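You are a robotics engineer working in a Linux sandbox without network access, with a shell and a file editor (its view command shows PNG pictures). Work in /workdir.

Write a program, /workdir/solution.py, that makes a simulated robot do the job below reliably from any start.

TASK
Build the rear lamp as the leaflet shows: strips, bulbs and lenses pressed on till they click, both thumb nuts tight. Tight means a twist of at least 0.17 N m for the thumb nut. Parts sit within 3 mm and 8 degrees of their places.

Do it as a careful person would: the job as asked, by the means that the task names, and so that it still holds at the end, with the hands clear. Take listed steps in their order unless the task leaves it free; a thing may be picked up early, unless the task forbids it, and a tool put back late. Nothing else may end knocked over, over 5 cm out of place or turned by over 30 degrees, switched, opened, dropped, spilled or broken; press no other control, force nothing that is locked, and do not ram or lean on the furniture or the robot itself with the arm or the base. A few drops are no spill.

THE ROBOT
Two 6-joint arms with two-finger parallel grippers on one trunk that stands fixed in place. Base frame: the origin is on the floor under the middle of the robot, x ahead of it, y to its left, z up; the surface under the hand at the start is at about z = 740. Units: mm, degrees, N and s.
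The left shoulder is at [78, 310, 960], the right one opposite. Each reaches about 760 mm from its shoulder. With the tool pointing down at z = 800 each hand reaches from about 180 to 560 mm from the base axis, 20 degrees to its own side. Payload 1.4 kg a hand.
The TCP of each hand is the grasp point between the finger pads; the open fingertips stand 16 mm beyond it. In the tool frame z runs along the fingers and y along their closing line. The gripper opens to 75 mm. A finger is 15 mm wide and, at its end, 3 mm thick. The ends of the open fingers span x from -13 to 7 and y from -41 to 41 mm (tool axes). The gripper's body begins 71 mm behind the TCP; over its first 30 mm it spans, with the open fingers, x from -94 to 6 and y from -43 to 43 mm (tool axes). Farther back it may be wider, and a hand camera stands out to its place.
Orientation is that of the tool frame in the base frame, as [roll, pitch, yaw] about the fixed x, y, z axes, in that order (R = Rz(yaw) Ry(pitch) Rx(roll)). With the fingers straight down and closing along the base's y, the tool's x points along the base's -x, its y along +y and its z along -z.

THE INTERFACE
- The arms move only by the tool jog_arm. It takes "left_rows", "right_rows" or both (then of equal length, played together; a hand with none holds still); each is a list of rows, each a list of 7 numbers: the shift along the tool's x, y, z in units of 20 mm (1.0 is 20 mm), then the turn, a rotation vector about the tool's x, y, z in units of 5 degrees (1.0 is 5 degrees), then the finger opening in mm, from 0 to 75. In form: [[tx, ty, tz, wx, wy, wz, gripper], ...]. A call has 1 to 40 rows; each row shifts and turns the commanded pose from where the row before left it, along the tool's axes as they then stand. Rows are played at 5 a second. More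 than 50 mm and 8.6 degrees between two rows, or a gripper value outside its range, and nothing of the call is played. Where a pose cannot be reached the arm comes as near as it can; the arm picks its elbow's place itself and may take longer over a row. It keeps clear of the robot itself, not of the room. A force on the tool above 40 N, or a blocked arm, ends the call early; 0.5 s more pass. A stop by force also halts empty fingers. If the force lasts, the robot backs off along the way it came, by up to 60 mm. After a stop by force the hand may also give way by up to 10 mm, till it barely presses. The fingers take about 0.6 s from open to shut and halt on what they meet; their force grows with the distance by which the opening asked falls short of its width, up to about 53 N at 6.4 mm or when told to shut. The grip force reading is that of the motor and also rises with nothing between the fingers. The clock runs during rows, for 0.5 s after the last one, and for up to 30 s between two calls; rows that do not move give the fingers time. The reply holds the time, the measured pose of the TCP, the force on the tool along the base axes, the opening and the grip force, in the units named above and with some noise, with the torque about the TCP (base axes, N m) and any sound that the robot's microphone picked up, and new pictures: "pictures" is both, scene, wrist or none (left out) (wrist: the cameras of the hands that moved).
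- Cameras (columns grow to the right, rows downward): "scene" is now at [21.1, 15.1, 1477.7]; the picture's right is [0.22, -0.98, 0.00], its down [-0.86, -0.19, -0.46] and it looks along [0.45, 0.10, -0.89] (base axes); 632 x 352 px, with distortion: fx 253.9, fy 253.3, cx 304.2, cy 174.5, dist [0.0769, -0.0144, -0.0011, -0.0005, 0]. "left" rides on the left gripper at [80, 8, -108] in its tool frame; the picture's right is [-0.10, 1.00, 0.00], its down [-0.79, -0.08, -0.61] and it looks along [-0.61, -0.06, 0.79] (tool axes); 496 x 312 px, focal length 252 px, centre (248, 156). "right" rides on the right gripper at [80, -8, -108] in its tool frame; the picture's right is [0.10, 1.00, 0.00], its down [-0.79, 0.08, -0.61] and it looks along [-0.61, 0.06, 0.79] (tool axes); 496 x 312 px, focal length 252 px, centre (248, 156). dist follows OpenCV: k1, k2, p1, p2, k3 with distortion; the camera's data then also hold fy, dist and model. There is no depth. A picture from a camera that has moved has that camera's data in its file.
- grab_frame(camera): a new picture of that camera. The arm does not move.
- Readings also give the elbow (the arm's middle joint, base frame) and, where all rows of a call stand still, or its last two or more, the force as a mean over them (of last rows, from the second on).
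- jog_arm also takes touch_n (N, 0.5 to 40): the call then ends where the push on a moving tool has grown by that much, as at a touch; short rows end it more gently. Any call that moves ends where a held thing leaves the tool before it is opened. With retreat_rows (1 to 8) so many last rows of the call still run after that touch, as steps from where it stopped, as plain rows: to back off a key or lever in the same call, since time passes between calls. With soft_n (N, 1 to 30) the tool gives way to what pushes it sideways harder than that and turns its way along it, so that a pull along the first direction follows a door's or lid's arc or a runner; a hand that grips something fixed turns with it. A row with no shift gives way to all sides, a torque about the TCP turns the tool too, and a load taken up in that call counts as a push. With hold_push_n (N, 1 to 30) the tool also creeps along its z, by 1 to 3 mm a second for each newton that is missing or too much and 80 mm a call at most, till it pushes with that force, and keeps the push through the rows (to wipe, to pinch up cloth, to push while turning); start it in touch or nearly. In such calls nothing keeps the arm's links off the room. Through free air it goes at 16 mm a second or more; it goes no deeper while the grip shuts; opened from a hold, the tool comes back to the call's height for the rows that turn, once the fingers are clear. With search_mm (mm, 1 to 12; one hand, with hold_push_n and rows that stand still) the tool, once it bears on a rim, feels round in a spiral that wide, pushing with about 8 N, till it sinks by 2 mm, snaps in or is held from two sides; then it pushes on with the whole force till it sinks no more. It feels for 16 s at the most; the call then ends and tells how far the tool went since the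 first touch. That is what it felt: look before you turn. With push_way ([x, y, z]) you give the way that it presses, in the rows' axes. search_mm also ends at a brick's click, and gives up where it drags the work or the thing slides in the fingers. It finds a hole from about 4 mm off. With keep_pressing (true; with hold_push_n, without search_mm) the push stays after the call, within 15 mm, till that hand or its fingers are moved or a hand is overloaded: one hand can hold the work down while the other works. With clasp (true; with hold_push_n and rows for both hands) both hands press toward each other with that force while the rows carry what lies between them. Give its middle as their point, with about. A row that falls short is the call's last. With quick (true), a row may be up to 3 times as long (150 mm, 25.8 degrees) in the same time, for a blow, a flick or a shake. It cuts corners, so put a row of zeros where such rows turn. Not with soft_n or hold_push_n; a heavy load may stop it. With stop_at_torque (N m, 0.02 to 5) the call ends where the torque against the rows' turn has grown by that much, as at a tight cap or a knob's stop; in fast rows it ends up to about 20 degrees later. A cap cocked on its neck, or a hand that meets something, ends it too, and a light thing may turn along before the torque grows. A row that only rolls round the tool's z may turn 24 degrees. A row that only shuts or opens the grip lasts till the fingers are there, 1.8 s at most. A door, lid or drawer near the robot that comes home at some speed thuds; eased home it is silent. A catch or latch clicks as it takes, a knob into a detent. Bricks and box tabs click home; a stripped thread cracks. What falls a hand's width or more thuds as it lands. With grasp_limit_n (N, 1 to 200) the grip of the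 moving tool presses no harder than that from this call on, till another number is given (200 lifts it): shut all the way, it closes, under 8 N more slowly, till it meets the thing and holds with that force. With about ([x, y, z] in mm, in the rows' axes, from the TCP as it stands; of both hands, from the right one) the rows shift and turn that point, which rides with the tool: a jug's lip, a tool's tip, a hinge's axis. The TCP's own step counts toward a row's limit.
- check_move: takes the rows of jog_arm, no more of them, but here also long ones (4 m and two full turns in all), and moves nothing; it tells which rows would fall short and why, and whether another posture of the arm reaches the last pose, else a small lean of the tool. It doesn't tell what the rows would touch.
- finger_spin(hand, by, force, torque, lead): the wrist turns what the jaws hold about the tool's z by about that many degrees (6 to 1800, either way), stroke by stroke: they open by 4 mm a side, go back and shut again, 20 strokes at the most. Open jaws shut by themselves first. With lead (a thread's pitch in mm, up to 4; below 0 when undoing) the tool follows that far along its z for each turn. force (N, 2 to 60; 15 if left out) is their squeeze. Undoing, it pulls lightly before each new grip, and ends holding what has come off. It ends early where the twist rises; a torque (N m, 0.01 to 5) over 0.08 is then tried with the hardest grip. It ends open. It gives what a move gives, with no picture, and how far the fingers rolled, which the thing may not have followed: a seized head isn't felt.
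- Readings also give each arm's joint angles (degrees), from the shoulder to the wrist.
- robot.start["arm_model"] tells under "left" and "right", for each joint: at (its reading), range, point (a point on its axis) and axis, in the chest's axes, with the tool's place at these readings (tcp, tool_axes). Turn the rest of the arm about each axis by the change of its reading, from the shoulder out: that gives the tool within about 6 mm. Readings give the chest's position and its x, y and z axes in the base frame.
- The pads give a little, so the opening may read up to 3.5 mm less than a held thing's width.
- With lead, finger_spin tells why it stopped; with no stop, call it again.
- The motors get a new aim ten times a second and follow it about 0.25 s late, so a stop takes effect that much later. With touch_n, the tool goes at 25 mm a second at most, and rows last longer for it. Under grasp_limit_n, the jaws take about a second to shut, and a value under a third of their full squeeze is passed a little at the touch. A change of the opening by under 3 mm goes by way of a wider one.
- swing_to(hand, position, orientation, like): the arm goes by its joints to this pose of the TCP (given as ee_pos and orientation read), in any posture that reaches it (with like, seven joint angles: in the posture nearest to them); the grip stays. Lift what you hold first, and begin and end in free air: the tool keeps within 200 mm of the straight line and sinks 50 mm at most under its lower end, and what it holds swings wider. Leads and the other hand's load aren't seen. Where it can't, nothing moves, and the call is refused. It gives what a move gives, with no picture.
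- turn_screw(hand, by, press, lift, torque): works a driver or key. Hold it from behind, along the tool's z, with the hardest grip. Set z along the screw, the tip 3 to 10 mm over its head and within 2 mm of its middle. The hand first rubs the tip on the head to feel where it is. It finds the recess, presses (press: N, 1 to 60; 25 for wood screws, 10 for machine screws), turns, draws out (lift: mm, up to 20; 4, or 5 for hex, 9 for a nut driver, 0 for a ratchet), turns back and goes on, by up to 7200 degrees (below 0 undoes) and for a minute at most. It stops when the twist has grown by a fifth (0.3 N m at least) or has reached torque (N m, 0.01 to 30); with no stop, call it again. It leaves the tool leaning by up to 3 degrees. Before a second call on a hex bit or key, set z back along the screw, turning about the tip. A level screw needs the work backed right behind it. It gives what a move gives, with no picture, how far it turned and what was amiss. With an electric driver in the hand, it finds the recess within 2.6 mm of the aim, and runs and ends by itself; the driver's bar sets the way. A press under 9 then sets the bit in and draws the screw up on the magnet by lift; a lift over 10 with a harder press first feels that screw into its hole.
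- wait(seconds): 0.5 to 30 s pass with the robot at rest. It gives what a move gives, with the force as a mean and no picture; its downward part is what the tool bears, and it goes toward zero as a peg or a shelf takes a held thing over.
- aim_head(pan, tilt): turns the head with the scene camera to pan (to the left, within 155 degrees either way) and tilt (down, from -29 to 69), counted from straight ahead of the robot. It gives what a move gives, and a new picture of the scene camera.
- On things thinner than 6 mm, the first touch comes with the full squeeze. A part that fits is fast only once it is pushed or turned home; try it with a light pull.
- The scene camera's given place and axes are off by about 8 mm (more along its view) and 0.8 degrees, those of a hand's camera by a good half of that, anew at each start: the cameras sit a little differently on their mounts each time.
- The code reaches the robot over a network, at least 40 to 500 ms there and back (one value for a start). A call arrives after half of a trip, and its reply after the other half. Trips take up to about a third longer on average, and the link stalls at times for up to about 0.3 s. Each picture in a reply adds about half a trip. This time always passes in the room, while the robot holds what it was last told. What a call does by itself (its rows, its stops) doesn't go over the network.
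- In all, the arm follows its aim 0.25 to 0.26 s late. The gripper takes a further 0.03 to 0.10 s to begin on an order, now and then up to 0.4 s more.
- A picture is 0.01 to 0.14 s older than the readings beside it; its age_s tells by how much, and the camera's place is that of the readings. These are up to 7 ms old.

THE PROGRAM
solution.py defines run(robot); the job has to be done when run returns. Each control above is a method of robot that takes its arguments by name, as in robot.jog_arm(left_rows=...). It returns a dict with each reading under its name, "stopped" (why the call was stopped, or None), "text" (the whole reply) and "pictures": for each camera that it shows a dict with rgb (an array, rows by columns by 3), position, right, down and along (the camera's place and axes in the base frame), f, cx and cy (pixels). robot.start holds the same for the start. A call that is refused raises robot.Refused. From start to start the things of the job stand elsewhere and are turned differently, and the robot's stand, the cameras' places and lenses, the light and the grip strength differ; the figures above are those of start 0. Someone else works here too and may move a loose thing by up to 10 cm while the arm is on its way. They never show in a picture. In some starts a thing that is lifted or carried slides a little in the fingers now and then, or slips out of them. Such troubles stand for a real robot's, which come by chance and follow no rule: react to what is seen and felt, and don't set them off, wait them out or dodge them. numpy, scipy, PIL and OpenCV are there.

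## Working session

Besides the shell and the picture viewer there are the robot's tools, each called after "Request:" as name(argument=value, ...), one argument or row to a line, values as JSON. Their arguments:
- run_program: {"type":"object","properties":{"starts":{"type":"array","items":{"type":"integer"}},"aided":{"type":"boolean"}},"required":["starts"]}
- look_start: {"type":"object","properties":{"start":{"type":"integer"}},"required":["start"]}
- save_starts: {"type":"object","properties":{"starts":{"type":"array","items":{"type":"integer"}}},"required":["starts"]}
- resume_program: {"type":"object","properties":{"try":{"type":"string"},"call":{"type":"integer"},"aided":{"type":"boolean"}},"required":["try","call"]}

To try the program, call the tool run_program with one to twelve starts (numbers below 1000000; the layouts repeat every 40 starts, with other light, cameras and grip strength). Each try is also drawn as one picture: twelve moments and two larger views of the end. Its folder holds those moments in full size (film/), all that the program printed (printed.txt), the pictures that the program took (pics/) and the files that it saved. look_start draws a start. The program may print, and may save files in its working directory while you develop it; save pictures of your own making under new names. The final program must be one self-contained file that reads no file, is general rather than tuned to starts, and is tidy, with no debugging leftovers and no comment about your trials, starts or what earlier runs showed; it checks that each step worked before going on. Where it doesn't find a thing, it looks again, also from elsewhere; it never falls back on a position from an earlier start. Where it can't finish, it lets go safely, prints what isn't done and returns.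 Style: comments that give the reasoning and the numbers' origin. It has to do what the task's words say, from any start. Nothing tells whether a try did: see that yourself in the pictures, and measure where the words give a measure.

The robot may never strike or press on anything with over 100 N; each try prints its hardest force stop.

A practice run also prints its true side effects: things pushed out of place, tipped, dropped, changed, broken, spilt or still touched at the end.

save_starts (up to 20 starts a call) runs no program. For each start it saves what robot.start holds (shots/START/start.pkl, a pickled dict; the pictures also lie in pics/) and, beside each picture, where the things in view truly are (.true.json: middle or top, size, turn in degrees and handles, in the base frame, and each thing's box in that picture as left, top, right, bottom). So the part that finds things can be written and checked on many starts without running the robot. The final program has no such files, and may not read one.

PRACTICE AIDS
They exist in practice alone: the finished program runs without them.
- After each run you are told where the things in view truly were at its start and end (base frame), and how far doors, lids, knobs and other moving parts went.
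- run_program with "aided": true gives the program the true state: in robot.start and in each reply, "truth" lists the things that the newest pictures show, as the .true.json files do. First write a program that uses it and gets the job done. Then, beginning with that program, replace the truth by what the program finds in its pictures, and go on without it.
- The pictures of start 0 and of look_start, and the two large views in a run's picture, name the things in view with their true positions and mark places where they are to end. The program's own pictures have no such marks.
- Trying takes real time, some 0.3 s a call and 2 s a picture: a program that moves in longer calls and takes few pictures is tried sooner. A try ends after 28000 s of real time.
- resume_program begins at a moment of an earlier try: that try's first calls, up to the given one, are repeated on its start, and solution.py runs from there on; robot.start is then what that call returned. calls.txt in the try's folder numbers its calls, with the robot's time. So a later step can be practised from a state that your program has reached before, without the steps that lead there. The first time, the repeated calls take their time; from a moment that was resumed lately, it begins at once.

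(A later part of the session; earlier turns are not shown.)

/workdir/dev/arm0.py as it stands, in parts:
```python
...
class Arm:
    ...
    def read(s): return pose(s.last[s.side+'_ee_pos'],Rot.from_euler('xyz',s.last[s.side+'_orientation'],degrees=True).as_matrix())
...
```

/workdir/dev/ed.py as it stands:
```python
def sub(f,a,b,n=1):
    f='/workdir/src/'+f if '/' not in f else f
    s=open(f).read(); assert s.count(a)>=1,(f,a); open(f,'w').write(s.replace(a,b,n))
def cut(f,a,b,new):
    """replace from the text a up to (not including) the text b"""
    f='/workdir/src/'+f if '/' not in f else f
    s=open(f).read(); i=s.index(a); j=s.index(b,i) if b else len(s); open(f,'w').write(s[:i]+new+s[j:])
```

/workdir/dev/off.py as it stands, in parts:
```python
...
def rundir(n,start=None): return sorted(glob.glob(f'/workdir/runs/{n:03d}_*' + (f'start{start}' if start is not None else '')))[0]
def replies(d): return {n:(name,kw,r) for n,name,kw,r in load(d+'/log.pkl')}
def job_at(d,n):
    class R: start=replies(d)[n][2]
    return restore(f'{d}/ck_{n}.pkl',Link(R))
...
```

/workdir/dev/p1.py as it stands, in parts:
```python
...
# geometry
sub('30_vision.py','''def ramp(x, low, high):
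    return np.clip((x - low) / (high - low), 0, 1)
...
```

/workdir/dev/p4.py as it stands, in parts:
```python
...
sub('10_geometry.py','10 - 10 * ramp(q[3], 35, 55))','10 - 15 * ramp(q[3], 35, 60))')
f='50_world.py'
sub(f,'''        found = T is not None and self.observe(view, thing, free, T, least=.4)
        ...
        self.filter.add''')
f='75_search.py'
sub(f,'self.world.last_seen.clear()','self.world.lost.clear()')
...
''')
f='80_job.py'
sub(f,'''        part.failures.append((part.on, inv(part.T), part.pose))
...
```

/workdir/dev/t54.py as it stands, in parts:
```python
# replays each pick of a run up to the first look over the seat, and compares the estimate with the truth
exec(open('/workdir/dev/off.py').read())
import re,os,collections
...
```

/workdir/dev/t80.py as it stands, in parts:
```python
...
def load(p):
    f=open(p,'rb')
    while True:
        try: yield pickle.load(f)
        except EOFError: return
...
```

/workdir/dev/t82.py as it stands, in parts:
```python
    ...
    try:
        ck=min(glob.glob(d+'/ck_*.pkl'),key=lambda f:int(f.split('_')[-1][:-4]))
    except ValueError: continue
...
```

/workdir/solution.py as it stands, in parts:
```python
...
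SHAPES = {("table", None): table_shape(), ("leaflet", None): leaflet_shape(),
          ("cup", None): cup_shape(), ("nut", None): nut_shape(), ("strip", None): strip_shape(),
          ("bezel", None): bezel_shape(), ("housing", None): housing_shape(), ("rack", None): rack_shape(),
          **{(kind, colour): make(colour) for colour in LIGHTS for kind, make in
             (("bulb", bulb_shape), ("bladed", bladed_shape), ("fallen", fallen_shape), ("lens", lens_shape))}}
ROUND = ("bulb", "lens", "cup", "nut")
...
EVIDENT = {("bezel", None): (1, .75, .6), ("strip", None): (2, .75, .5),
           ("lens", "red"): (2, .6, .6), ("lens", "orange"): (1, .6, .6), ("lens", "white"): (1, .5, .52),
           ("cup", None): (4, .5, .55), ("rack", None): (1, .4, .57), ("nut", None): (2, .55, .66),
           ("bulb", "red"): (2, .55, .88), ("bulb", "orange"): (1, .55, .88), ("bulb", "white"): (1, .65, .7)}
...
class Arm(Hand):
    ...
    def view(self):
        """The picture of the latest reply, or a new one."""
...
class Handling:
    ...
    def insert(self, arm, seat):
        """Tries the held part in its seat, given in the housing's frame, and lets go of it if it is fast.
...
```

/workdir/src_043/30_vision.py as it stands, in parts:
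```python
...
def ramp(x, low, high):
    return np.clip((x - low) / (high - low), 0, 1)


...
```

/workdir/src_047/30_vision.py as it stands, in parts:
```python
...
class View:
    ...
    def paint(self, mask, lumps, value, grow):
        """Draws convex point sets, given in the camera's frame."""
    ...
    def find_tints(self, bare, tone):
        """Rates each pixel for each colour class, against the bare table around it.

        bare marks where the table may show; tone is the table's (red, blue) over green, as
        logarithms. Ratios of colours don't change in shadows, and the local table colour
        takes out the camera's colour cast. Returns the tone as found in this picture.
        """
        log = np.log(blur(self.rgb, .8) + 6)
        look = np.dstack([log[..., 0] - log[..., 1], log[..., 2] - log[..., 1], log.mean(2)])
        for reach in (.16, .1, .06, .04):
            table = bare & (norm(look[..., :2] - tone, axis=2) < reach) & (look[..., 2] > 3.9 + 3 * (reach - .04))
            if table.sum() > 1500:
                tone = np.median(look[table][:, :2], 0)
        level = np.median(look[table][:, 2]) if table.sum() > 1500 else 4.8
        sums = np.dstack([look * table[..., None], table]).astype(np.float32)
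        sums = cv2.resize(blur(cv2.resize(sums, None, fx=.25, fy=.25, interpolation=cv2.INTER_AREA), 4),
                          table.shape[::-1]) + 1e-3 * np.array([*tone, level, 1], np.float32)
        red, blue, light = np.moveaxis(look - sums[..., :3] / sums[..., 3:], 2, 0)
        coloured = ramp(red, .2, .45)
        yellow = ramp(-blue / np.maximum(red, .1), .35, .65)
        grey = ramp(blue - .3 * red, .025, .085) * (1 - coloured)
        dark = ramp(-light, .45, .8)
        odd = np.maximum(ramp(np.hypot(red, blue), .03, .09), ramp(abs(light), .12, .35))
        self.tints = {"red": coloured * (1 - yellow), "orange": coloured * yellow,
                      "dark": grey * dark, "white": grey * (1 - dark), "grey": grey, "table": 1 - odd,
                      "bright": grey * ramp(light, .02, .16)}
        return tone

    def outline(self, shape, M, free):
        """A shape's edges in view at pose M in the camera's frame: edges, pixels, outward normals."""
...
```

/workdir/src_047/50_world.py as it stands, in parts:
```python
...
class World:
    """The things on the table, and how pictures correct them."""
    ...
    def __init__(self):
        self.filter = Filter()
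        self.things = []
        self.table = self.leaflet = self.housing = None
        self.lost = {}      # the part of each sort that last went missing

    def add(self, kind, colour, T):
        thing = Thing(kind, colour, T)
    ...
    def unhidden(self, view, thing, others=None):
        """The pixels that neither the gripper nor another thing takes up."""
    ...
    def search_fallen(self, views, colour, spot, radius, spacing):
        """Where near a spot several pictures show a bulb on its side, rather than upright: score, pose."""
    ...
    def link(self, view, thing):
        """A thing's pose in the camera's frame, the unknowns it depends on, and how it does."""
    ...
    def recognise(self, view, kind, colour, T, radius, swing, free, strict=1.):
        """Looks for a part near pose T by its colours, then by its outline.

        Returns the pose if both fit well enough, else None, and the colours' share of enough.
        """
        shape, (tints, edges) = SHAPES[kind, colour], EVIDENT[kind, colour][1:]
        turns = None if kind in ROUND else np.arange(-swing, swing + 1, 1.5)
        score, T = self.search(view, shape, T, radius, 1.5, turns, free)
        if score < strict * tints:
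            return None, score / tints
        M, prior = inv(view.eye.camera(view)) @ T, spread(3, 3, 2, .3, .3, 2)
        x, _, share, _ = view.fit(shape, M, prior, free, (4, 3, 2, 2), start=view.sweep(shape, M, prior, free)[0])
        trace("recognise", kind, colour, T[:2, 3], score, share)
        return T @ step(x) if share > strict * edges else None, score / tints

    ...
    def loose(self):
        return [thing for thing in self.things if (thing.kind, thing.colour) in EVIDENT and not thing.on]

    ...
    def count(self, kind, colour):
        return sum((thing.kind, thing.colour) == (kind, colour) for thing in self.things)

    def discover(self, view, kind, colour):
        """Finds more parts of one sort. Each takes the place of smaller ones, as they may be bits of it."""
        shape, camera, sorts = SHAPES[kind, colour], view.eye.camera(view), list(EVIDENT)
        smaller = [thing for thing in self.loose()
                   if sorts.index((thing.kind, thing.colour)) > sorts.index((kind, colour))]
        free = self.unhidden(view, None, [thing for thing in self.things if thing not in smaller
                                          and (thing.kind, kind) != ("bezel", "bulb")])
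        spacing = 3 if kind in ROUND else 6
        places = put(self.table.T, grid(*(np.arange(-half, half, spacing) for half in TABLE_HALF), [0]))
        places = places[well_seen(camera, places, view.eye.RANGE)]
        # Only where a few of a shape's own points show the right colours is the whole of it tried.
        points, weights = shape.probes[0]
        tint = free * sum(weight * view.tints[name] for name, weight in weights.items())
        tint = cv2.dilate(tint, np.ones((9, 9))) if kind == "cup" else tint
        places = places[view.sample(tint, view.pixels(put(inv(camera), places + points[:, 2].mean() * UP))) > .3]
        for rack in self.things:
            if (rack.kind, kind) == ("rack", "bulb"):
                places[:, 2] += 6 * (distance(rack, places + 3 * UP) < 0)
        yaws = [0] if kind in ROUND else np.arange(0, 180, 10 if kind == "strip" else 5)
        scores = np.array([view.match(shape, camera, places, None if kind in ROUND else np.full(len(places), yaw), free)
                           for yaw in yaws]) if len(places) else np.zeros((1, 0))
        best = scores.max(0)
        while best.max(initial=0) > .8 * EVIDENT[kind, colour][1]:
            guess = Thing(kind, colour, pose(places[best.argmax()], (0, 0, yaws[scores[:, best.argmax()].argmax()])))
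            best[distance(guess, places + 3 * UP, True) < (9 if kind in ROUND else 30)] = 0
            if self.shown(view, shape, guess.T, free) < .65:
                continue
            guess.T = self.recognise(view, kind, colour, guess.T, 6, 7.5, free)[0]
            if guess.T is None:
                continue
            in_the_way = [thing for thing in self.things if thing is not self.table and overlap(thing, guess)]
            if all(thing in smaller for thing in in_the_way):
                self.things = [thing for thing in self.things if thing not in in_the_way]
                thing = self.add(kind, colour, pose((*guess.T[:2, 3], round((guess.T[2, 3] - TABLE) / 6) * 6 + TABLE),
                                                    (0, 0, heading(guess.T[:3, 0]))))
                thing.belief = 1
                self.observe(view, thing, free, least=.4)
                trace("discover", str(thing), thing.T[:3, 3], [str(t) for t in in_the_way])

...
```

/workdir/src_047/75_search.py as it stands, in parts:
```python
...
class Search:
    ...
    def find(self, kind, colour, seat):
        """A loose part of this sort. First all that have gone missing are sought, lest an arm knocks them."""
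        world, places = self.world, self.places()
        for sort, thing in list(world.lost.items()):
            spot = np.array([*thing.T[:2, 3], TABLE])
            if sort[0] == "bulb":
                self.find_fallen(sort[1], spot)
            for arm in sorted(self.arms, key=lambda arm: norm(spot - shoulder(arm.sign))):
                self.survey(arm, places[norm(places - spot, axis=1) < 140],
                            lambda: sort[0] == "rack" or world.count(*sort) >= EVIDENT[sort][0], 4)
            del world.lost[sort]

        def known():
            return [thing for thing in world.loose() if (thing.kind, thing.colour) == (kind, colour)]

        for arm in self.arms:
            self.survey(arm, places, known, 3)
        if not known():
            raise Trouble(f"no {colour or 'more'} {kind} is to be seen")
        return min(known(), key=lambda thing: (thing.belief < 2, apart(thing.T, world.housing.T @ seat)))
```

View /workdir/v/a.png

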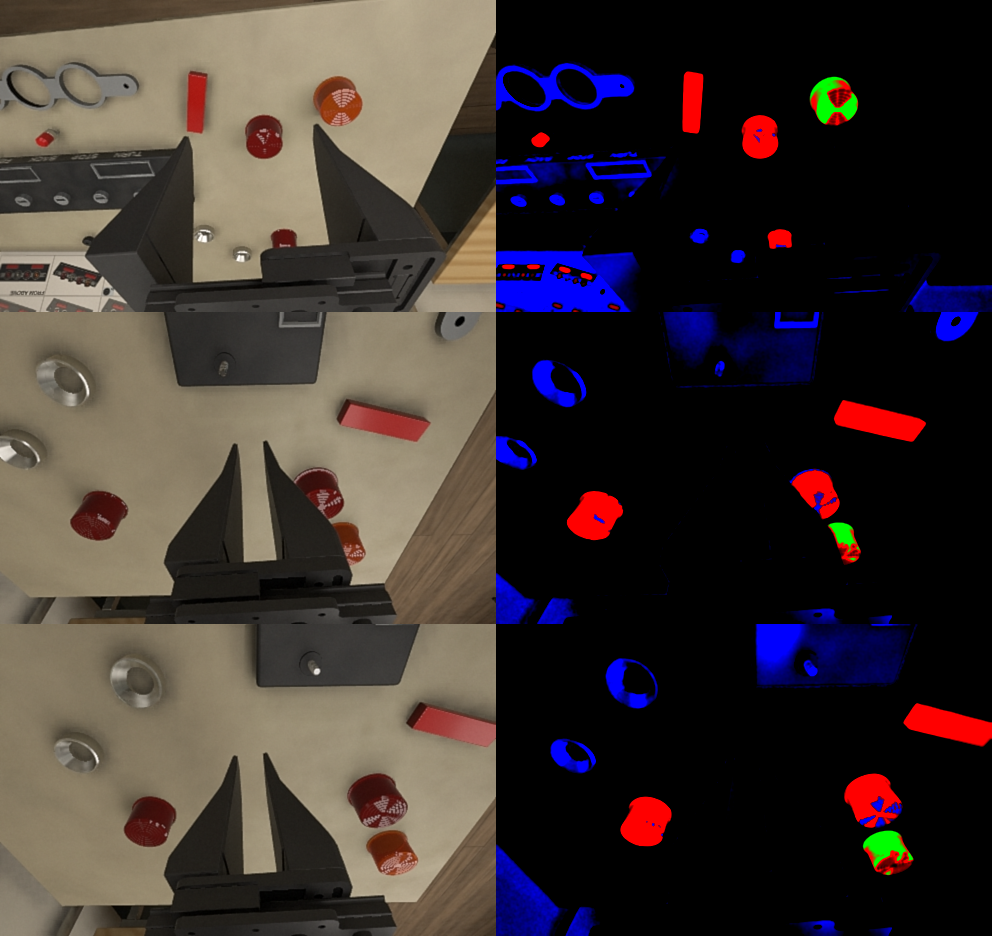

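```bash
cd /workdir; cat > /tmp/e.py <<'E'
import sys; sys.path.insert(0,'/workdir/dev')
from ed import *
sub('30_vision.py','''        yellow = ramp(-blue / np.maximum(red, .1), .35, .65)
''','''        # Red parts come to under 0.1 here, orange ones to over 0.5, or to less where they glint.
        yellow = ramp(-blue / np.maximum(red, .1), .1, .35)
''')
sub('50_world.py','''        self.lost = {}      # the part of each sort that last went missing
''','''        self.lost = {}      # the part of each sort that last went missing
        self.enough = {sort: tints for sort, (_, tints, _) in EVIDENT.items()}      # how well colours have to fit
''')
sub('50_world.py','''shape, (tints, edges) = SHAPES[kind, colour], EVIDENT[kind, colour][1:]''','''shape, tints, edges = SHAPES[kind, colour], self.enough[kind, colour], EVIDENT[kind, colour][2]''')
sub('50_world.py','.8 * EVIDENT[kind, colour][1]','.8 * self.enough[kind, colour]')
sub('75_search.py','''        if not known():
            raise''','''        if not known():
            # It has to be somewhere. Glints may spoil its colours, so the next search relies more on its outline.
            world.enough[kind, colour] = max(.8 * world.enough[kind, colour], .6 * EVIDENT[kind, colour][1])
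            raise''')
sub('80_job.py','tries=6','tries=8')
E
python /tmp/e.py; python dev/final.py; cat > dev/t83.py <<'E'
import sys,json,glob,cv2,numpy as np
def loadsol(p):
    g={}; exec(open(p).read(),g); return g
A,B=loadsol('/workdir/final_047.py'),loadsol('/workdir/solution.py')
class Eye:
    RANGE=450
    def camera(s,v): return v.given
def go(g,d,cam,targets,limit):
    tone=g['TONE']; out={t:[] for t in targets}; w=g['World']()
    for f in sorted(glob.glob(f'{d}/pics/*_{cam}.png'),key=lambda f:int(f.split('/')[-1].split('_')[0]))[:limit]:
        p=json.load(open(f[:-4]+'.json')); p['rgb']=cv2.imread(f)[...,::-1]
        v=g['View'](p); v.eye=Eye(); bare=np.zeros_like(v.free); v.paint(bare,[g['put'](g['inv'](v.given),g['grid']((220,700),(-400,700),[740]))],1,0)
        tone=v.find_tints(bare>0,tone)
        for t in targets:
            kind,colour,x,y=t; T=g['pose']((x,y,740))
            if not g['covers'](v.given,T[:3,3]): continue
            P,s=w.recognise(v,kind,colour,T,30,0,v.free); out[t].append(f"{s:.2f}{'+' if P is not None else '-'}")
    return out
for d,cam,targets,limit in (('047_start422','left',[('lens','orange',344,567),('lens','red',344,567),('lens','red',394,465),('lens','red',677,494),('bulb','red',369,133),('bulb','orange',369,133)],48),
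    ('047_start422','right',[('bulb','orange',416,-401),('bulb','red',584,-208),('bulb','orange',584,-208)],30),
    ('047_start420','left',[('lens','orange',519,418),('lens','red',430,456),('lens','orange',430,456)],25)):
    a,b=(go(g,'/workdir/runs/'+d,cam,targets,limit) for g in (A,B))
    for t in targets: print(d[-3:],t,'\n   old',' '.join(a[t][:12]),'\n   new',' '.join(b[t][:12]))
E
python dev/t83.py
```

```text
undefined set()
unused {None, '__str__', '_'}
unused in search_fallen {'scores'}
built 2617
422 ('lens', 'orange', 344, 567) 
   old 1.05+ 0.97- 0.95- 1.12+ 0.95- 0.93- 
   new 1.25+ 1.17+ 1.30+ 1.54+ 1.21+ 1.14+
422 ('lens', 'red', 344, 567) 
   old 0.64- 0.99- 1.07+ 0.75- 0.96- 0.98- 
   new 0.45- 0.62- 0.69- 0.47- 0.69- 0.59-
422 ('lens', 'red', 394, 465) 
   old 1.36+ 1.44+ 1.55+ 1.33+ 1.43+ 1.67+ 1.67+ 1.67+ 
   new 1.36+ 1.44+ 1.55+ 1.33+ 1.43+ 1.67+ 1.67+ 1.67+
422 ('lens', 'red', 677, 494) 
   old 1.67+ 1.66+ 1.63+ 1.67+ 1.67+ 
   new 1.67+ 1.66+ 1.63+ 1.67+ 1.67+
422 ('bulb', 'red', 369, 133) 
   old 1.82+ 1.82+ 1.82+ 1.82+ 
   new 1.82+ 1.82+ 1.82+ 1.81+
422 ('bulb', 'orange', 369, 133) 
   old 0.00- 0.00- 0.00- 0.00- 
   new 0.02- 0.09- 0.07- 0.11-
422 ('bulb', 'orange', 416, -401) 
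   old 1.82+ 1.82+ 1.82+ 1.82+ 
   new 1.82+ 1.82+ 1.82+ 1.82+
422 ('bulb', 'red', 584, -208) 
   old 1.82+ 1.82+ 1.82+ 1.82+ 1.82+ 
   new 1.82+ 1.82+ 1.82+ 1.82+ 1.82+
422 ('bulb', 'orange', 584, -208) 
   old 0.00- 0.00- 0.00- 0.00- 0.00- 
   new 0.04- 0.01- 0.05- 0.07- 0.01-
420 ('lens', 'orange', 519, 418) 
   old 1.17+ 1.53- 1.56- 
   new 1.26+ 1.60- 1.67-
420 ('lens', 'red', 430, 456) 
   old 1.31+ 1.56+ 1.43- 1.60- 1.49+ 
   new 1.30+ 1.56+ 1.40- 1.60- 1.49+
420 ('lens', 'orange', 430, 456) 
   old 0.02- 0.00- 1.07- 0.34- 0.00- 
   new 0.09- 0.02- 1.13- 0.36- 0.05-
```

```bash
cd /workdir; cat > /tmp/e.py <<'E'
import sys; sys.path.insert(0,'/workdir/dev')
from ed import *
cut('50_world.py','    def discover(self','        spacing = 3 if kind in ROUND','''    def yields(self, thing, kind, colour):
        """Whether a thing gives way to a part found in its place.

        A smaller one may be a bit of that part; where there are too many of a colour, one is mistaken.
        """
        sorts, sort = list(EVIDENT), (thing.kind, thing.colour)
        return (sorts.index(sort) > sorts.index((kind, colour))
                or thing.kind == kind and thing.colour != colour and self.count(*sort) > EVIDENT[sort][0])

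    def discover(self, view, kind, colour):
        """Finds more parts of one sort."""
        shape, camera = SHAPES[kind, colour], view.eye.camera(view)
        yielding = [thing for thing in self.loose() if self.yields(thing, kind, colour)]
        free = self.unhidden(view, None, [thing for thing in self.things if thing not in yielding
                                          and (thing.kind, kind) != ("bezel", "bulb")])
''')
sub('50_world.py','all(thing in smaller for','all(thing in yielding for')
E
python /tmp/e.py; python dev/build.py exp/base.py; cat > dev/t84.py <<'E'
from off import *
# the changed code on logged pictures: a thorough scan keeps the things; a wrong colour is put right
for start in (400,405,409):
    d=rundir(46,start); R=replies(d); n=min(int(f.split('_')[-1][:-4]) for f in glob.glob(d+'/ck_*.pkl'))
    job=job_at(d,n); w=job.world; w.enough=World().enough
    before=sorted(str(t) for t in w.loose())
    o=[t for t in w.loose() if str(t)=='orange lens'][0]; o.colour='red'; o.shape=SHAPES['lens','red']
    job.link.reply=R[n][2]
    for m in range(8,n+1):
        r=R[m][2]
        for arm in job.arms:
            if arm.name in r['pictures']:
                job.link.reply=r; v=arm.view()
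                for sort in EVIDENT: w.discover(v,*sort)
    after=sorted(str(t) for t in w.loose()); print(start,before==after,len(after),[a for a in set(after)|set(before) if after.count(a)!=before.count(a)])
v=[arm.view()]; print(w.search_fallen(v,'red',np.array([400,0,740.]),12,4)[0])
E
(cd dev; timeout 150 python t84.py); python dev/final.py; cp solution.py final_048.py; diff final_047.py solution.py
```

```text
built 2739
400 True 18 []
405 True 18 []
409 True 18 []
0.0
undefined set()
unused {None, '_', '__str__'}
unused in search_fallen {'scores'}
built 2625
606c606,607
<         yellow = ramp(-blue / np.maximum(red, .1), .35, .65)
---
>         # Red parts come to under 0.1 here, orange ones to over 0.5, or to less where they glint.
>         yellow = ramp(-blue / np.maximum(red, .1), .1, .35)
913a915
>         self.enough = {sort: tints for sort, (_, tints, _) in EVIDENT.items()}      # how well colours have to fit
1051c1053
<         shape, (tints, edges) = SHAPES[kind, colour], EVIDENT[kind, colour][1:]
---
>         shape, tints, edges = SHAPES[kind, colour], self.enough[kind, colour], EVIDENT[kind, colour][2]
1099a1102,1110
>     def yields(self, thing, kind, colour):
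>         """Whether a thing gives way to a part found in its place.
> 
>         A smaller one may be a bit of that part; where there are too many of a colour, one is mistaken.
>         """
>         sorts, sort = list(EVIDENT), (thing.kind, thing.colour)
>         return (sorts.index(sort) > sorts.index((kind, colour))
>                 or thing.kind == kind and thing.colour != colour and self.count(*sort) > EVIDENT[sort][0])
> 
1101,1105c1112,1115
<         """Finds more parts of one sort. Each takes the place of smaller ones, as they may be bits of it."""
<         shape, camera, sorts = SHAPES[kind, colour], view.eye.camera(view), list(EVIDENT)
<         smaller = [thing for thing in self.loose()
<                    if sorts.index((thing.kind, thing.colour)) > sorts.index((kind, colour))]
<         free = self.unhidden(view, None, [thing for thing in self.things if thing not in smaller
---
>         """Finds more parts of one sort."""
>         shape, camera = SHAPES[kind, colour], view.eye.camera(view)
>         yielding = [thing for thing in self.loose() if self.yields(thing, kind, colour)]
>         free = self.unhidden(view, None, [thing for thing in self.things if thing not in yielding
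1122c1132
<         while best.max(initial=0) > .8 * EVIDENT[kind, colour][1]:
---
>         while best.max(initial=0) > .8 * self.enough[kind, colour]:
1131c1141
<             if all(thing in smaller for thing in in_the_way):
---
>             if all(thing in yielding for thing in in_the_way):
2461a2472,2473
>             # It has to be somewhere. Glints may spoil its colours, so the next search relies more on its outline.
>             world.enough[kind, colour] = max(.8 * world.enough[kind, colour], .6 * EVIDENT[kind, colour][1])
2508c2520
<     def persist(self, action, *arguments, tries=6):
---
>     def persist(self, action, *arguments, tries=8):
```

Request:
run_program(
  starts=[422,424,425,426,427,428,429,430,431,432,433,434],
)

```text
start 422: the program ran to its end; ended at 1539 s after 734 calls; force stops 0; side effects: none; picture: runs/048_start422/film.png
truly, at the start (base frame, mm): lamp housing middle [474.0, 131.0, 764.0], turned -91.0 degrees; reflector cup middle [646.0, 322.0, 747.0], turned -176.0 degrees; reflector cup middle [733.0, 395.0, 747.0], turned -135.0 degrees; reflector cup middle [395.0, -113.0, 747.0], turned -71.0 degrees; reflector cup middle [322.0, -296.0, 747.0], turned -51.0 degrees; bezel middle [294.0, 108.0, 744.0], turned -93.0 degrees; orange bulb middle [416.0, -401.0, 757.0], turned 137.0 degrees; orange lens middle [344.0, 567.0, 760.0], turned 19.0 degrees; red bulb middle [369.0, 133.0, 757.0], turned 57.0 degrees; red lens middle [394.0, 465.0, 760.0], turned 9.0 degrees; white bulb middle [474.0, -384.0, 757.0], turned 85.0 degrees; clear lens middle [637.0, 141.0, 760.0], turned -102.0 degrees; red bulb middle [584.0, -208.0, 757.0], turned -42.0 degrees; red lens middle [677.0, 494.0, 760.0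], turned -99.0 degrees; reflex strip middle [337.0, 372.0, 747.0], turned -15.0 degrees; thumb nut middle [654.0, 50.0, 747.0], turned 94.0 degrees
truly, at the end (base frame, mm): lamp housing middle [477.0, 132.0, 764.0], turned -91.0 degrees; reflector cup middle [495.0, 94.0, 771.0], turned -77.0 degrees; bezel middle [496.0, 132.0, 771.0], turned -91.0 degrees; orange lens middle [497.0, 243.0, 784.0], turned 4.0 degrees; red lens middle [496.0, 169.0, 784.0], turned -38.0 degrees; white bulb middle [494.0, 95.0, 781.0], turned 95.0 degrees; clear lens middle [494.0, 95.0, 784.0], turned -118.0 degrees; red lens middle [493.0, 21.0, 784.0], turned -145.0 degrees; thumb nut middle [492.0, -43.0, 783.0], turned 86.0 degrees; reflex strip middle [434.0, 33.0, 771.0], turned -91.0 degrees; thumb nut middle [498.0, 307.0, 783.0], turned 103.0 degrees; reflex strip middle [438.0, 233.0, 771.0], turned -91.0 degrees
the strip isn't where it was; trying again
the orange lens doesn't show clearly; trying again
The lamp is built.

start 424: the program ran to its end; ended at 1945 s after 1007 calls; force stops 0; side effects: none; picture: runs/048_start424/film.png
truly, at the start (base frame, mm): lamp housing middle [407.0, 140.0, 764.0], turned -92.0 degrees; reflector cup middle [536.0, 244.0, 747.0], turned 174.0 degrees; reflector cup middle [508.0, 534.0, 747.0], turned -104.0 degrees; reflector cup middle [348.0, -160.0, 747.0], turned 120.0 degrees; reflector cup middle [565.0, -131.0, 747.0], turned 85.0 degrees; bezel middle [290.0, 150.0, 744.0], turned -90.0 degrees; orange bulb middle [295.0, 104.0, 757.0], turned -157.0 degrees; orange lens middle [568.0, 367.0, 760.0], turned 82.0 degrees; red bulb middle [501.0, -182.0, 757.0], turned -142.0 degrees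; red lens middle [398.0, 440.0, 760.0], turned -128.0 degrees; white bulb middle [358.0, -254.0, 757.0], turned -55.0 degrees; clear lens middle [297.0, 399.0, 760.0], turned -76.0 degrees; red bulb middle [217.0, -12.0, 757.0], turned 131.0 degrees; red lens middle [650.0, 452.0, 760.0], turned 98.0 degrees; thumb nut middle [603.0, -224.0, 747.0], turned 74.0 degrees; reflex strip middle [384.0, 631.0, 747.0], turned -9.0 degrees
truly, at the end (base frame, mm): lamp housing middle [406.0, 140.0, 764.0], turned -92.0 degrees; reflector cup middle [422.0, 102.0, 771.0], turned 147.0 degrees; bezel middle [423.0, 140.0, 771.0], turned -92.0 degrees; orange lens middle [428.0, 250.0, 784.0], turned -175.0 degrees; red lens middle [425.0, 176.0, 784.0], turned -172.0 degrees; white bulb middle [422.0, 102.0, 781.0], turned -87.0 degrees; clear lens middle [422.0, 102.0, 784.0], turned -138.0 degrees; red lens middle [419.0, 28.0, 784.0], turned 49.0 degrees; thumb nut middle [417.0, -36.0, 783.0], turned 69.0 degrees; reflex strip middle [369.0, 241.0, 771.0], turned -93.0 degrees; thumb nut middle [431.0, 314.0, 783.0], turned -18.0 degrees; reflex strip middle [361.0, 42.0, 771.0], turned 87.0 degrees
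the bezel doesn't go in; trying again
The lamp is built.

start 425: the program ran to its end; ended at 1669 s after 794 calls; force stops 0; side effects: none; picture: runs/048_start425/film.png
truly, at the start (base frame, mm): lamp housing middle [502.0, 288.0, 764.0], turned -91.0 degrees; reflector cup middle [559.0, 622.0, 747.0], turned -141.0 degrees; reflector cup middle [653.0, 684.0, 747.0], turned -105.0 degrees; reflector cup middle [559.0, -122.0, 747.0], turned -25.0 degrees; reflector cup middle [390.0, -74.0, 747.0], turned -120.0 degrees; bezel middle [320.0, 312.0, 744.0], turned -87.0 degrees; orange bulb middle [620.0, 157.0, 757.0], turned -155.0 degrees; orange lens middle [469.0, 647.0, 760.0], turned -95.0 degrees; red bulb middle [267.0, -22.0, 757.0], turned 116.0 degrees; red lens middle [310.0, 787.0, 760.0], turned 12.0 degrees; white bulb middle [348.0, -200.0, 757.0], turned -25.0 degrees; clear lens middle [305.0, 581.0, 760.0], turned -80.0 degrees; red bulb middle [406.0, 19.0, 757.0], turned -79.0 degrees; red lens middle [652.0, 526.0, 760.0], turned -103.0 degrees; thumb nut middle [607.0, 324.0, 747.0], turned -127.0 degrees; reflex strip middle [500.0, 782.0, 747.0], turned 2.0 degrees
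truly, at the end (base frame, mm): lamp housing middle [500.0, 289.0, 764.0], turned -91.0 degrees; reflector cup middle [517.0, 252.0, 771.0], turned -77.0 degrees; bezel middle [518.0, 289.0, 771.0], turned -91.0 degrees; orange lens middle [520.0, 400.0, 784.0], turned -123.0 degrees; red lens middle [519.0, 326.0, 784.0], turned -49.0 degrees; white bulb middle [518.0, 252.0, 781.0], turned 87.0 degrees; clear lens middle [518.0, 252.0, 784.0], turned -94.0 degrees; red lens middle [517.0, 178.0, 784.0], turned 137.0 degrees; thumb nut middle [521.0, 464.0, 783.0], turned -145.0 degrees; reflex strip middle [458.0, 190.0, 771.0], turned -91.0 degrees; thumb nut middle [515.0, 114.0, 783.0], turned -39.0 degrees; reflex strip middle [461.0, 390.0, 771.0], turned -91.0 degrees
the strip doesn't go in; trying again
The lamp is built.

start 426: the program ran to its end; ended at 1408 s after 645 calls; force stops 0; side effects: none; picture: runs/048_start426/film.png
truly, at the start (base frame, mm): lamp housing middle [454.0, 122.0, 764.0], turned -96.0 degrees; reflector cup middle [499.0, 387.0, 747.0], turned -17.0 degrees; reflector cup middle [634.0, 442.0, 747.0], turned -153.0 degrees; reflector cup middle [312.0, -346.0, 747.0], turned 33.0 degrees; reflector cup middle [461.0, -140.0, 747.0], turned 180.0 degrees; bezel middle [223.0, 131.0, 744.0], turned -91.0 degrees; orange bulb middle [438.0, -229.0, 757.0], turned -136.0 degrees; orange lens middle [410.0, 391.0, 760.0], turned 97.0 degrees; red bulb middle [296.0, -13.0, 757.0], turned -4.0 degrees; red lens middle [317.0, 505.0, 760.0], turned 164.0 degrees; white bulb middle [321.0, 121.0, 757.0], turned 12.0 degrees; clear lens middle [227.0, 454.0, 760.0], turned -87.0 degrees; red bulb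 middle [274.0, 130.0, 757.0], turned 102.0 degrees; red lens middle [411.0, 495.0, 760.0], turned 132.0 degrees; thumb nut middle [588.0, -257.0, 747.0], turned 26.0 degrees; reflex strip middle [321.0, 193.0, 747.0], turned 86.0 degrees
truly, at the end (base frame, mm): lamp housing middle [452.0, 123.0, 764.0], turned -97.0 degrees; reflector cup middle [466.0, 84.0, 771.0], turned 167.0 degrees; bezel middle [470.0, 122.0, 771.0], turned -97.0 degrees; orange lens middle [483.0, 231.0, 784.0], turned 77.0 degrees; red lens middle [474.0, 158.0, 784.0], turned 111.0 degrees; white bulb middle [465.0, 85.0, 781.0], turned 81.0 degrees; clear lens middle [465.0, 84.0, 784.0], turned -108.0 degrees; red lens middle [456.0, 11.0, 784.0], turned 170.0 degrees; thumb nut middle [449.0, -52.0, 783.0], turned 34.0 degrees; reflex strip middle [424.0, 228.0, 771.0], turned 83.0 degrees; thumb nut middle [491.0, 295.0, 783.0], turned -66.0 degrees; reflex strip middle [399.0, 29.0, 771.0], turned 83.0 degrees
The lamp is built.

start 427: the program ran to its end; ended at 2001 s after 759 calls; force stops 0; side effects: none; picture: runs/048_start427/film.png
truly, at the start (base frame, mm): lamp housing middle [385.0, 150.0, 764.0], turned -90.0 degrees; reflector cup middle [434.0, 439.0, 747.0], turned -161.0 degrees; reflector cup middle [516.0, 409.0, 747.0], turned -10.0 degrees; reflector cup middle [482.0, -110.0, 747.0], turned 162.0 degrees; reflector cup middle [292.0, -172.0, 747.0], turned -178.0 degrees; bezel middle [200.0, 154.0, 744.0], turned -87.0 degrees; orange bulb middle [282.0, -246.0, 757.0], turned 41.0 degrees; orange lens middle [310.0, 414.0, 760.0], turned 29.0 degrees; red bulb middle [286.0, 68.0, 757.0], turned 97.0 degrees; red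 lens middle [507.0, 283.0, 760.0], turned -95.0 degrees; white bulb middle [499.0, 25.0, 757.0], turned -31.0 degrees; clear lens middle [216.0, 435.0, 760.0], turned 32.0 degrees; red bulb middle [225.0, -290.0, 757.0], turned -143.0 degrees; red lens middle [359.0, 583.0, 760.0], turned 173.0 degrees; thumb nut middle [578.0, -292.0, 747.0], turned 166.0 degrees; reflex strip middle [222.0, 586.0, 747.0], turned 149.0 degrees
truly, at the end (base frame, mm): lamp housing middle [385.0, 150.0, 764.0], turned -91.0 degrees; reflector cup middle [403.0, 113.0, 771.0], turned 176.0 degrees; bezel middle [403.0, 150.0, 771.0], turned -90.0 degrees; orange lens middle [404.0, 261.0, 784.0], turned -19.0 degrees; red lens middle [403.0, 187.0, 784.0], turned -112.0 degrees; white bulb middle [403.0, 113.0, 781.0], turned -91.0 degrees; clear lens middle [403.0, 113.0, 784.0], turned -45.0 degrees; red lens middle [402.0, 39.0, 784.0], turned 86.0 degrees; thumb nut middle [401.0, -25.0, 783.0], turned 179.0 degrees; reflex strip middle [345.0, 251.0, 771.0], turned -91.0 degrees; thumb nut middle [405.0, 325.0, 783.0], turned -19.0 degrees; reflex strip middle [343.0, 51.0, 771.0], turned -91.0 degrees
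the fingers don't get to the red bulb; trying again
the fingers don't get to the bezel; trying again
the bezel slipped out of the fingers; trying again
the fingers don't get to the bezel; trying again
The lamp is built.

start 428: the program ran to its end; ended at 1528 s after 703 calls; force stops 0; side effects: none; picture: runs/048_start428/film.png
truly, at the start (base frame, mm): lamp housing middle [272.0, 484.0, 764.0], turned -45.0 degrees; reflector cup middle [186.0, 801.0, 747.0], turned 44.0 degrees; reflector cup middle [455.0, 493.0, 747.0], turned 93.0 degrees; reflector cup middle [410.0, 230.0, 747.0], turned 72.0 degrees; bezel middle [161.0, 378.0, 744.0], turned -47.0 degrees; orange bulb middle [291.0, 344.0, 757.0], turned -50.0 degrees; orange lens middle [335.0, 605.0, 760.0], turned -33.0 degrees; red bulb middle [446.0, 34.0, 757.0], turned -14.0 degrees; red lens middle [-62.0, 578.0, 760.0], turned -4.0 degrees; white bulb middle [649.0, 219.0, 757.0], turned -121.0 degrees; clear lens middle [88.0, 663.0, 760.0], turned 57.0 degrees; red bulb middle [643.0, 412.0, 757.0], turned 119.0 degrees; red lens middle [-81.0, 710.0, 760.0], turned -113.0 degrees; thumb nut middle [504.0, 377.0, 747.0], turned -137.0 degrees; reflex strip middle [-4.0, 785.0, 747.0], turned 84.0 degrees; thumb nut middle [649.0, 476.0, 747.0], turned -138.0 degrees
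truly, at the end (base frame, mm): lamp housing middle [273.0, 486.0, 764.0], turned -45.0 degrees; reflector cup middle [311.0, 472.0, 771.0], turned 117.0 degrees; bezel middle [286.0, 499.0, 771.0], turned -45.0 degrees; orange lens middle [208.0, 578.0, 784.0], turned -21.0 degrees; red lens middle [260.0, 525.0, 784.0], turned -65.0 degrees; white bulb middle [312.0, 473.0, 781.0], turned -47.0 degrees; clear lens middle [312.0, 473.0, 784.0], turned -2.0 degrees; red lens middle [364.0, 420.0, 784.0], turned 156.0 degrees; thumb nut middle [163.0, 623.0, 783.0], turned -108.0 degrees; reflex strip middle [174.0, 529.0, 771.0], turned 135.0 degrees; thumb nut middle [409.0, 375.0, 783.0], turned 176.0 degrees; reflex strip middle [314.0, 386.0, 771.0], turned -46.0 degrees
the fingers don't get to the bezel; trying again
The lamp is built.

start 429: the program ran to its end; ended at 1812 s after 846 calls; force stops 0; side effects: none; picture: runs/048_start429/film.png
truly, at the start (base frame, mm): lamp housing middle [406.0, 140.0, 764.0], turned -89.0 degrees; reflector cup middle [529.0, 482.0, 747.0], turned -74.0 degrees; reflector cup middle [473.0, 577.0, 747.0], turned 153.0 degrees; reflector cup middle [256.0, -123.0, 747.0], turned 175.0 degrees; reflector cup middle [322.0, -197.0, 747.0], turned -96.0 degrees; bezel middle [261.0, 178.0, 744.0], turned -88.0 degrees; orange bulb middle [569.0, -102.0, 757.0], turned 5.0 degrees; orange lens middle [256.0, 422.0, 760.0], turned -119.0 degrees; red bulb middle [547.0, -13.0, 757.0], turned -90.0 degrees; red lens middle [532.0, 293.0, 760.0], turned 95.0 degrees; white bulb middle [697.0, -94.0, 757.0], turned 146.0 degrees; clear lens middle [368.0, 486.0, 760.0], turned -117.0 degrees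; red bulb middle [380.0, -154.0, 757.0], turned -29.0 degrees; red lens middle [633.0, 539.0, 760.0], turned -100.0 degrees; thumb nut middle [438.0, -330.0, 747.0], turned -45.0 degrees; reflex strip middle [464.0, 397.0, 747.0], turned -178.0 degrees
truly, at the end (base frame, mm): lamp housing middle [408.0, 142.0, 764.0], turned -90.0 degrees; reflector cup middle [427.0, 105.0, 771.0], turned -66.0 degrees; bezel middle [427.0, 143.0, 771.0], turned -90.0 degrees; orange lens middle [426.0, 253.0, 784.0], turned -147.0 degrees; red lens middle [426.0, 179.0, 784.0], turned 6.0 degrees; white bulb middle [427.0, 106.0, 781.0], turned 92.0 degrees; clear lens middle [427.0, 105.0, 784.0], turned -176.0 degrees; red lens middle [427.0, 31.0, 784.0], turned -159.0 degrees; thumb nut middle [427.0, -32.0, 783.0], turned -46.0 degrees; reflex strip middle [367.0, 242.0, 771.0], turned 90.0 degrees; thumb nut middle [425.0, 318.0, 783.0], turned 118.0 degrees; reflex strip middle [368.0, 42.0, 771.0], turned 90.0 degrees
the fingers don't get to the white bulb; trying again
the bulb's blade can't be made out; trying again
the fingers missed the white bulb; trying again
the fingers missed the white bulb; trying again
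the white bulb isn't where it was; trying again
the bezel slipped out of the fingers; trying again
The lamp is built.

start 430: the program ran to its end; ended at 1468 s after 658 calls; force stops 0; side effects: none; picture: runs/048_start430/film.png
truly, at the start (base frame, mm): lamp housing middle [372.0, 146.0, 764.0], turned -92.0 degrees; reflector cup middle [523.0, 208.0, 747.0], turned 64.0 degrees; reflector cup middle [527.0, 290.0, 747.0], turned -123.0 degrees; reflector cup middle [293.0, -177.0, 747.0], turned -46.0 degrees; reflector cup middle [510.0, -60.0, 747.0], turned 168.0 degrees; bezel middle [240.0, 150.0, 744.0], turned -90.0 degrees; orange lens middle [360.0, 420.0, 760.0], turned -90.0 degrees; red bulb middle [559.0, 104.0, 757.0], turned 117.0 degrees; red lens middle [374.0, 509.0, 760.0], turned 104.0 degrees; clear lens middle [460.0, 399.0, 760.0], turned 59.0 degrees; red bulb middle [217.0, -250.0, 757.0], turned 96.0 degrees; red lens middle [244.0, 413.0, 760.0], turned 40.0 degrees; thumb nut middle [474.0, 6.0, 747.0], turned -126.0 degrees; reflex strip middle [201.0, 560.0, 747.0], turned -168.0 degrees; thumb nut middle [398.0, -316.0, 747.0], turned -154.0 degrees; reflex strip middle [485.0, -200.0, 747.0], turned -106.0 degrees
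truly, at the end (base frame, mm): lamp housing middle [374.0, 147.0, 764.0], turned -93.0 degrees; reflector cup middle [391.0, 108.0, 771.0], turned -18.0 degrees; bezel middle [393.0, 145.0, 771.0], turned -93.0 degrees; orange lens middle [397.0, 257.0, 784.0], turned -107.0 degrees; red lens middle [394.0, 183.0, 784.0], turned 55.0 degrees; white bulb middle [390.0, 109.0, 781.0], turned 84.0 degrees; clear lens middle [390.0, 109.0, 784.0], turned 10.0 degrees; red lens middle [387.0, 35.0, 784.0], turned -15.0 degrees; thumb nut middle [401.0, 321.0, 783.0], turned -127.0 degrees; reflex strip middle [338.0, 248.0, 771.0], turned 87.0 degrees; thumb nut middle [384.0, -29.0, 783.0], turned -142.0 degrees; reflex strip middle [328.0, 49.0, 771.0], turned -93.0 degrees
the cup isn't where it was; trying again
The lamp is built.

start 431: the program ran to its end; ended at 1734 s after 791 calls; force stops 0; side effects: none; picture: runs/048_start431/film.png
truly, at the start (base frame, mm): lamp housing middle [429.0, 220.0, 764.0], turned -86.0 degrees; reflector cup middle [424.0, 480.0, 747.0], turned -43.0 degrees; reflector cup middle [477.0, 623.0, 747.0], turned 73.0 degrees; reflector cup middle [524.0, -133.0, 747.0], turned 175.0 degrees; reflector cup middle [688.0, -35.0, 747.0], turned 28.0 degrees; bezel middle [304.0, 199.0, 744.0], turned -90.0 degrees; orange lens middle [558.0, 420.0, 760.0], turned 122.0 degrees; red bulb middle [219.0, -10.0, 757.0], turned 35.0 degrees; red lens middle [285.0, 476.0, 760.0], turned -94.0 degrees; white bulb middle [321.0, -60.0, 757.0], turned -145.0 degrees; clear lens middle [586.0, 292.0, 760.0], turned 105.0 degrees; red bulb middle [231.0, 198.0, 757.0], turned 72.0 degrees; red lens middle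 [520.0, 520.0, 760.0], turned -102.0 degrees; thumb nut middle [548.0, 93.0, 747.0], turned -144.0 degrees; reflex strip middle [398.0, 651.0, 747.0], turned -96.0 degrees; thumb nut middle [336.0, -260.0, 747.0], turned 68.0 degrees
truly, at the end (base frame, mm): lamp housing middle [428.0, 221.0, 764.0], turned -87.0 degrees; reflector cup middle [448.0, 185.0, 771.0], turned 168.0 degrees; bezel middle [447.0, 222.0, 771.0], turned -87.0 degrees; orange lens middle [440.0, 332.0, 784.0], turned 8.0 degrees; red lens middle [444.0, 258.0, 784.0], turned -138.0 degrees; white bulb middle [449.0, 185.0, 781.0], turned -88.0 degrees; clear lens middle [449.0, 185.0, 784.0], turned 94.0 degrees; red lens middle [453.0, 111.0, 784.0], turned -158.0 degrees; thumb nut middle [436.0, 396.0, 783.0], turned -142.0 degrees; reflex strip middle [393.0, 118.0, 771.0], turned 94.0 degrees; thumb nut middle [457.0, 47.0, 783.0], turned 74.0 degrees; reflex strip middle [382.0, 318.0, 771.0], turned -86.0 degrees
the strip isn't where it was; trying again
The lamp is built.

start 432: the program ran to its end; ended at 297 s after 77 calls; force stops 1, the hardest at 47 N; side effects: none; picture: runs/048_start432/film.png
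truly, at the start (base frame, mm): lamp housing middle [404.0, 151.0, 764.0], turned -89.0 degrees; reflector cup middle [524.0, 129.0, 747.0], turned 133.0 degrees; reflector cup middle [519.0, 456.0, 747.0], turned -131.0 degrees; reflector cup middle [292.0, -365.0, 747.0], turned 168.0 degrees; reflector cup middle [466.0, -226.0, 747.0], turned 170.0 degrees; bezel middle [267.0, 186.0, 744.0], turned -88.0 degrees; orange bulb middle [200.0, 61.0, 757.0], turned 38.0 degrees; orange lens middle [288.0, 581.0, 760.0], turned 99.0 degrees; red bulb middle [517.0, 32.0, 757.0], turned -122.0 degrees; red lens middle [415.0, 410.0, 760.0], turned -44.0 degrees; white bulb middle [293.0, -38.0, 757.0], turned -34.0 degrees; clear lens middle [250.0, 461.0, 760.0], turned -75.0 degrees; red bulb middle [294.0, -297.0, 757.0], turned 160.0 degrees; red lens middle [396.0, 589.0, 760.0], turned -145.0 degrees; thumb nut middle [244.0, -42.0, 747.0], turned 84.0 degrees; thumb nut middle [435.0, -86.0, 747.0], turned 122.0 degrees
truly, at the end (base frame, mm): lamp housing middle [404.0, 151.0, 764.0], turned -89.0 degrees; reflector cup middle [524.0, 129.0, 747.0], turned 133.0 degrees; reflector cup middle [519.0, 456.0, 747.0], turned -131.0 degrees; reflector cup middle [292.0, -365.0, 747.0], turned 168.0 degrees; reflector cup middle [466.0, -226.0, 747.0], turned 170.0 degrees; bezel middle [267.0, 186.0, 744.0], turned -88.0 degrees; orange bulb middle [200.0, 61.0, 757.0], turned 38.0 degrees; orange lens middle [288.0, 581.0, 760.0], turned 99.0 degrees; red bulb middle [517.0, 32.0, 757.0], turned -122.0 degrees; red lens middle [415.0, 410.0, 760.0], turned -44.0 degrees; white bulb middle [293.0, -38.0, 757.0], turned -34.0 degrees; clear lens middle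 [250.0, 461.0, 760.0], turned -75.0 degrees; red bulb middle [294.0, -297.0, 757.0], turned 160.0 degrees; red lens middle [396.0, 589.0, 760.0], turned -145.0 degrees; thumb nut middle [244.0, -42.0, 747.0], turned 84.0 degrees; reflex strip middle [361.0, 251.0, 771.0], turned 91.0 degrees
the fingers don't get to the strip; trying again
the left arm was stopped on its way; trying again
the fingers missed the strip; trying again
the strip isn't where it was; trying again
the strip is out of the hands' reach; trying again
the strip is out of the hands' reach; trying again
the strip is out of the hands' reach; trying again
Giving up: the strip is out of the hands' reach.
Not done: strip, cup, cup, cup, cup, orange bulb, red bulb, white bulb, red bulb, orange lens, red lens, white lens, red lens, bezel, nut, nut, a nut isn't tight, a nut isn't tight.

start 433: the program ran to its end; ended at 1342 s after 521 calls; force stops 0; side effects: none; picture: runs/048_start433/film.png
truly, at the start (base frame, mm): lamp housing middle [431.0, 276.0, 764.0], turned -89.0 degrees; reflector cup middle [582.0, 562.0, 747.0], turned 81.0 degrees; reflector cup middle [459.0, 561.0, 747.0], turned -131.0 degrees; reflector cup middle [513.0, -16.0, 747.0], turned -104.0 degrees; reflector cup middle [356.0, -130.0, 747.0], turned -16.0 degrees; bezel middle [301.0, 284.0, 744.0], turned -88.0 degrees; orange bulb middle [220.0, 232.0, 757.0], turned -135.0 degrees; orange lens middle [571.0, 305.0, 760.0], turned -2.0 degrees; red bulb middle [573.0, 219.0, 757.0], turned -160.0 degrees; red lens middle [423.0, 666.0, 760.0], turned 51.0 degrees; white bulb middle [332.0, 216.0, 757.0], turned -140.0 degrees; clear lens middle [334.0, 524.0, 760.0], turned -94.0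 degrees; red bulb middle [564.0, -88.0, 757.0], turned 5.0 degrees; red lens middle [324.0, 664.0, 760.0], turned 114.0 degrees; thumb nut middle [727.0, 54.0, 747.0], turned 175.0 degrees; reflex strip middle [260.0, 547.0, 747.0], turned -74.0 degrees
truly, at the end (base frame, mm): lamp housing middle [431.0, 276.0, 764.0], turned -90.0 degrees; reflector cup middle [450.0, 240.0, 771.0], turned -73.0 degrees; bezel middle [449.0, 277.0, 772.0], turned -90.0 degrees; orange lens middle [448.0, 388.0, 784.0], turned 102.0 degrees; red lens middle [449.0, 314.0, 784.0], turned 5.0 degrees; clear lens middle [449.0, 240.0, 784.0], turned -139.0 degrees; red lens middle [449.0, 166.0, 784.0], turned 38.0 degrees; thumb nut middle [793.0, 16.0, 747.0], turned -178.0 degrees; reflex strip middle [389.0, 376.0, 771.0], turned -90.0 degrees; thumb nut middle [448.0, 452.0, 783.0], turned 148.0 degrees; reflex strip middle [390.0, 176.0, 771.0], turned 90.0 degrees
the fingers missed the nut; trying again
the fingers have no room at the nut; trying again
the nut doesn't show clearly; trying again
the nut doesn't show clearly; trying again
the nut is out of the hands' reach; trying again
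the nut is out of the hands' reach; trying again
the nut is out of the hands' reach; trying again
Giving up: the nut is out of the hands' reach.
Not done: nut, a nut isn't tight, a nut isn't tight.

start 434: the program ran to its end; ended at 1496 s after 696 calls; force stops 0; side effects: none; picture: runs/048_start434/film.png
truly, at the start (base frame, mm): lamp housing middle [465.0, 250.0, 764.0], turned -89.0 degrees; reflector cup middle [626.0, 306.0, 747.0], turned 161.0 degrees; reflector cup middle [473.0, 743.0, 747.0], turned -39.0 degrees; reflector cup middle [609.0, 128.0, 747.0], turned -171.0 degrees; reflector cup middle [524.0, -116.0, 747.0], turned -166.0 degrees; bezel middle [320.0, 290.0, 744.0], turned -93.0 degrees; orange bulb middle [572.0, 250.0, 757.0], turned 11.0 degrees; orange lens middle [517.0, 575.0, 760.0], turned 123.0 degrees; red bulb middle [629.0, 74.0, 757.0], turned 55.0 degrees; red lens middle [433.0, 499.0, 760.0], turned -93.0 degrees; white bulb middle [349.0, 70.0, 757.0], turned -152.0 degrees; clear lens middle [609.0, 598.0, 760.0], turned 85.0 degrees; red bulb middle [362.0, -116.0, 757.0], turned 129.0 degrees; red lens middle [336.0, 626.0, 760.0], turned 89.0 degrees; thumb nut middle [551.0, 6.0, 747.0], turned -100.0 degrees; reflex strip middle [333.0, 537.0, 747.0], turned -15.0 degrees
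truly, at the end (base frame, mm): lamp housing middle [466.0, 251.0, 764.0], turned -89.0 degrees; reflector cup middle [485.0, 214.0, 771.0], turned -104.0 degrees; bezel middle [485.0, 251.0, 771.0], turned -89.0 degrees; orange lens middle [483.0, 362.0, 784.0], turned 111.0 degrees; red lens middle [484.0, 288.0, 784.0], turned -118.0 degrees; white bulb middle [485.0, 214.0, 781.0], turned -92.0 degrees; clear lens middle [485.0, 214.0, 784.0], turned 46.0 degrees; red lens middle [486.0, 140.0, 784.0], turned -28.0 degrees; thumb nut middle [481.0, 426.0, 783.0], turned -83.0 degrees; reflex strip middle [424.0, 350.0, 771.0], turned 91.0 degrees; thumb nut middle [487.0, 76.0, 783.0], turned 135.0 degrees; reflex strip middle [427.0, 150.0, 771.0], turned 91.0 degrees
The lamp is built.
```

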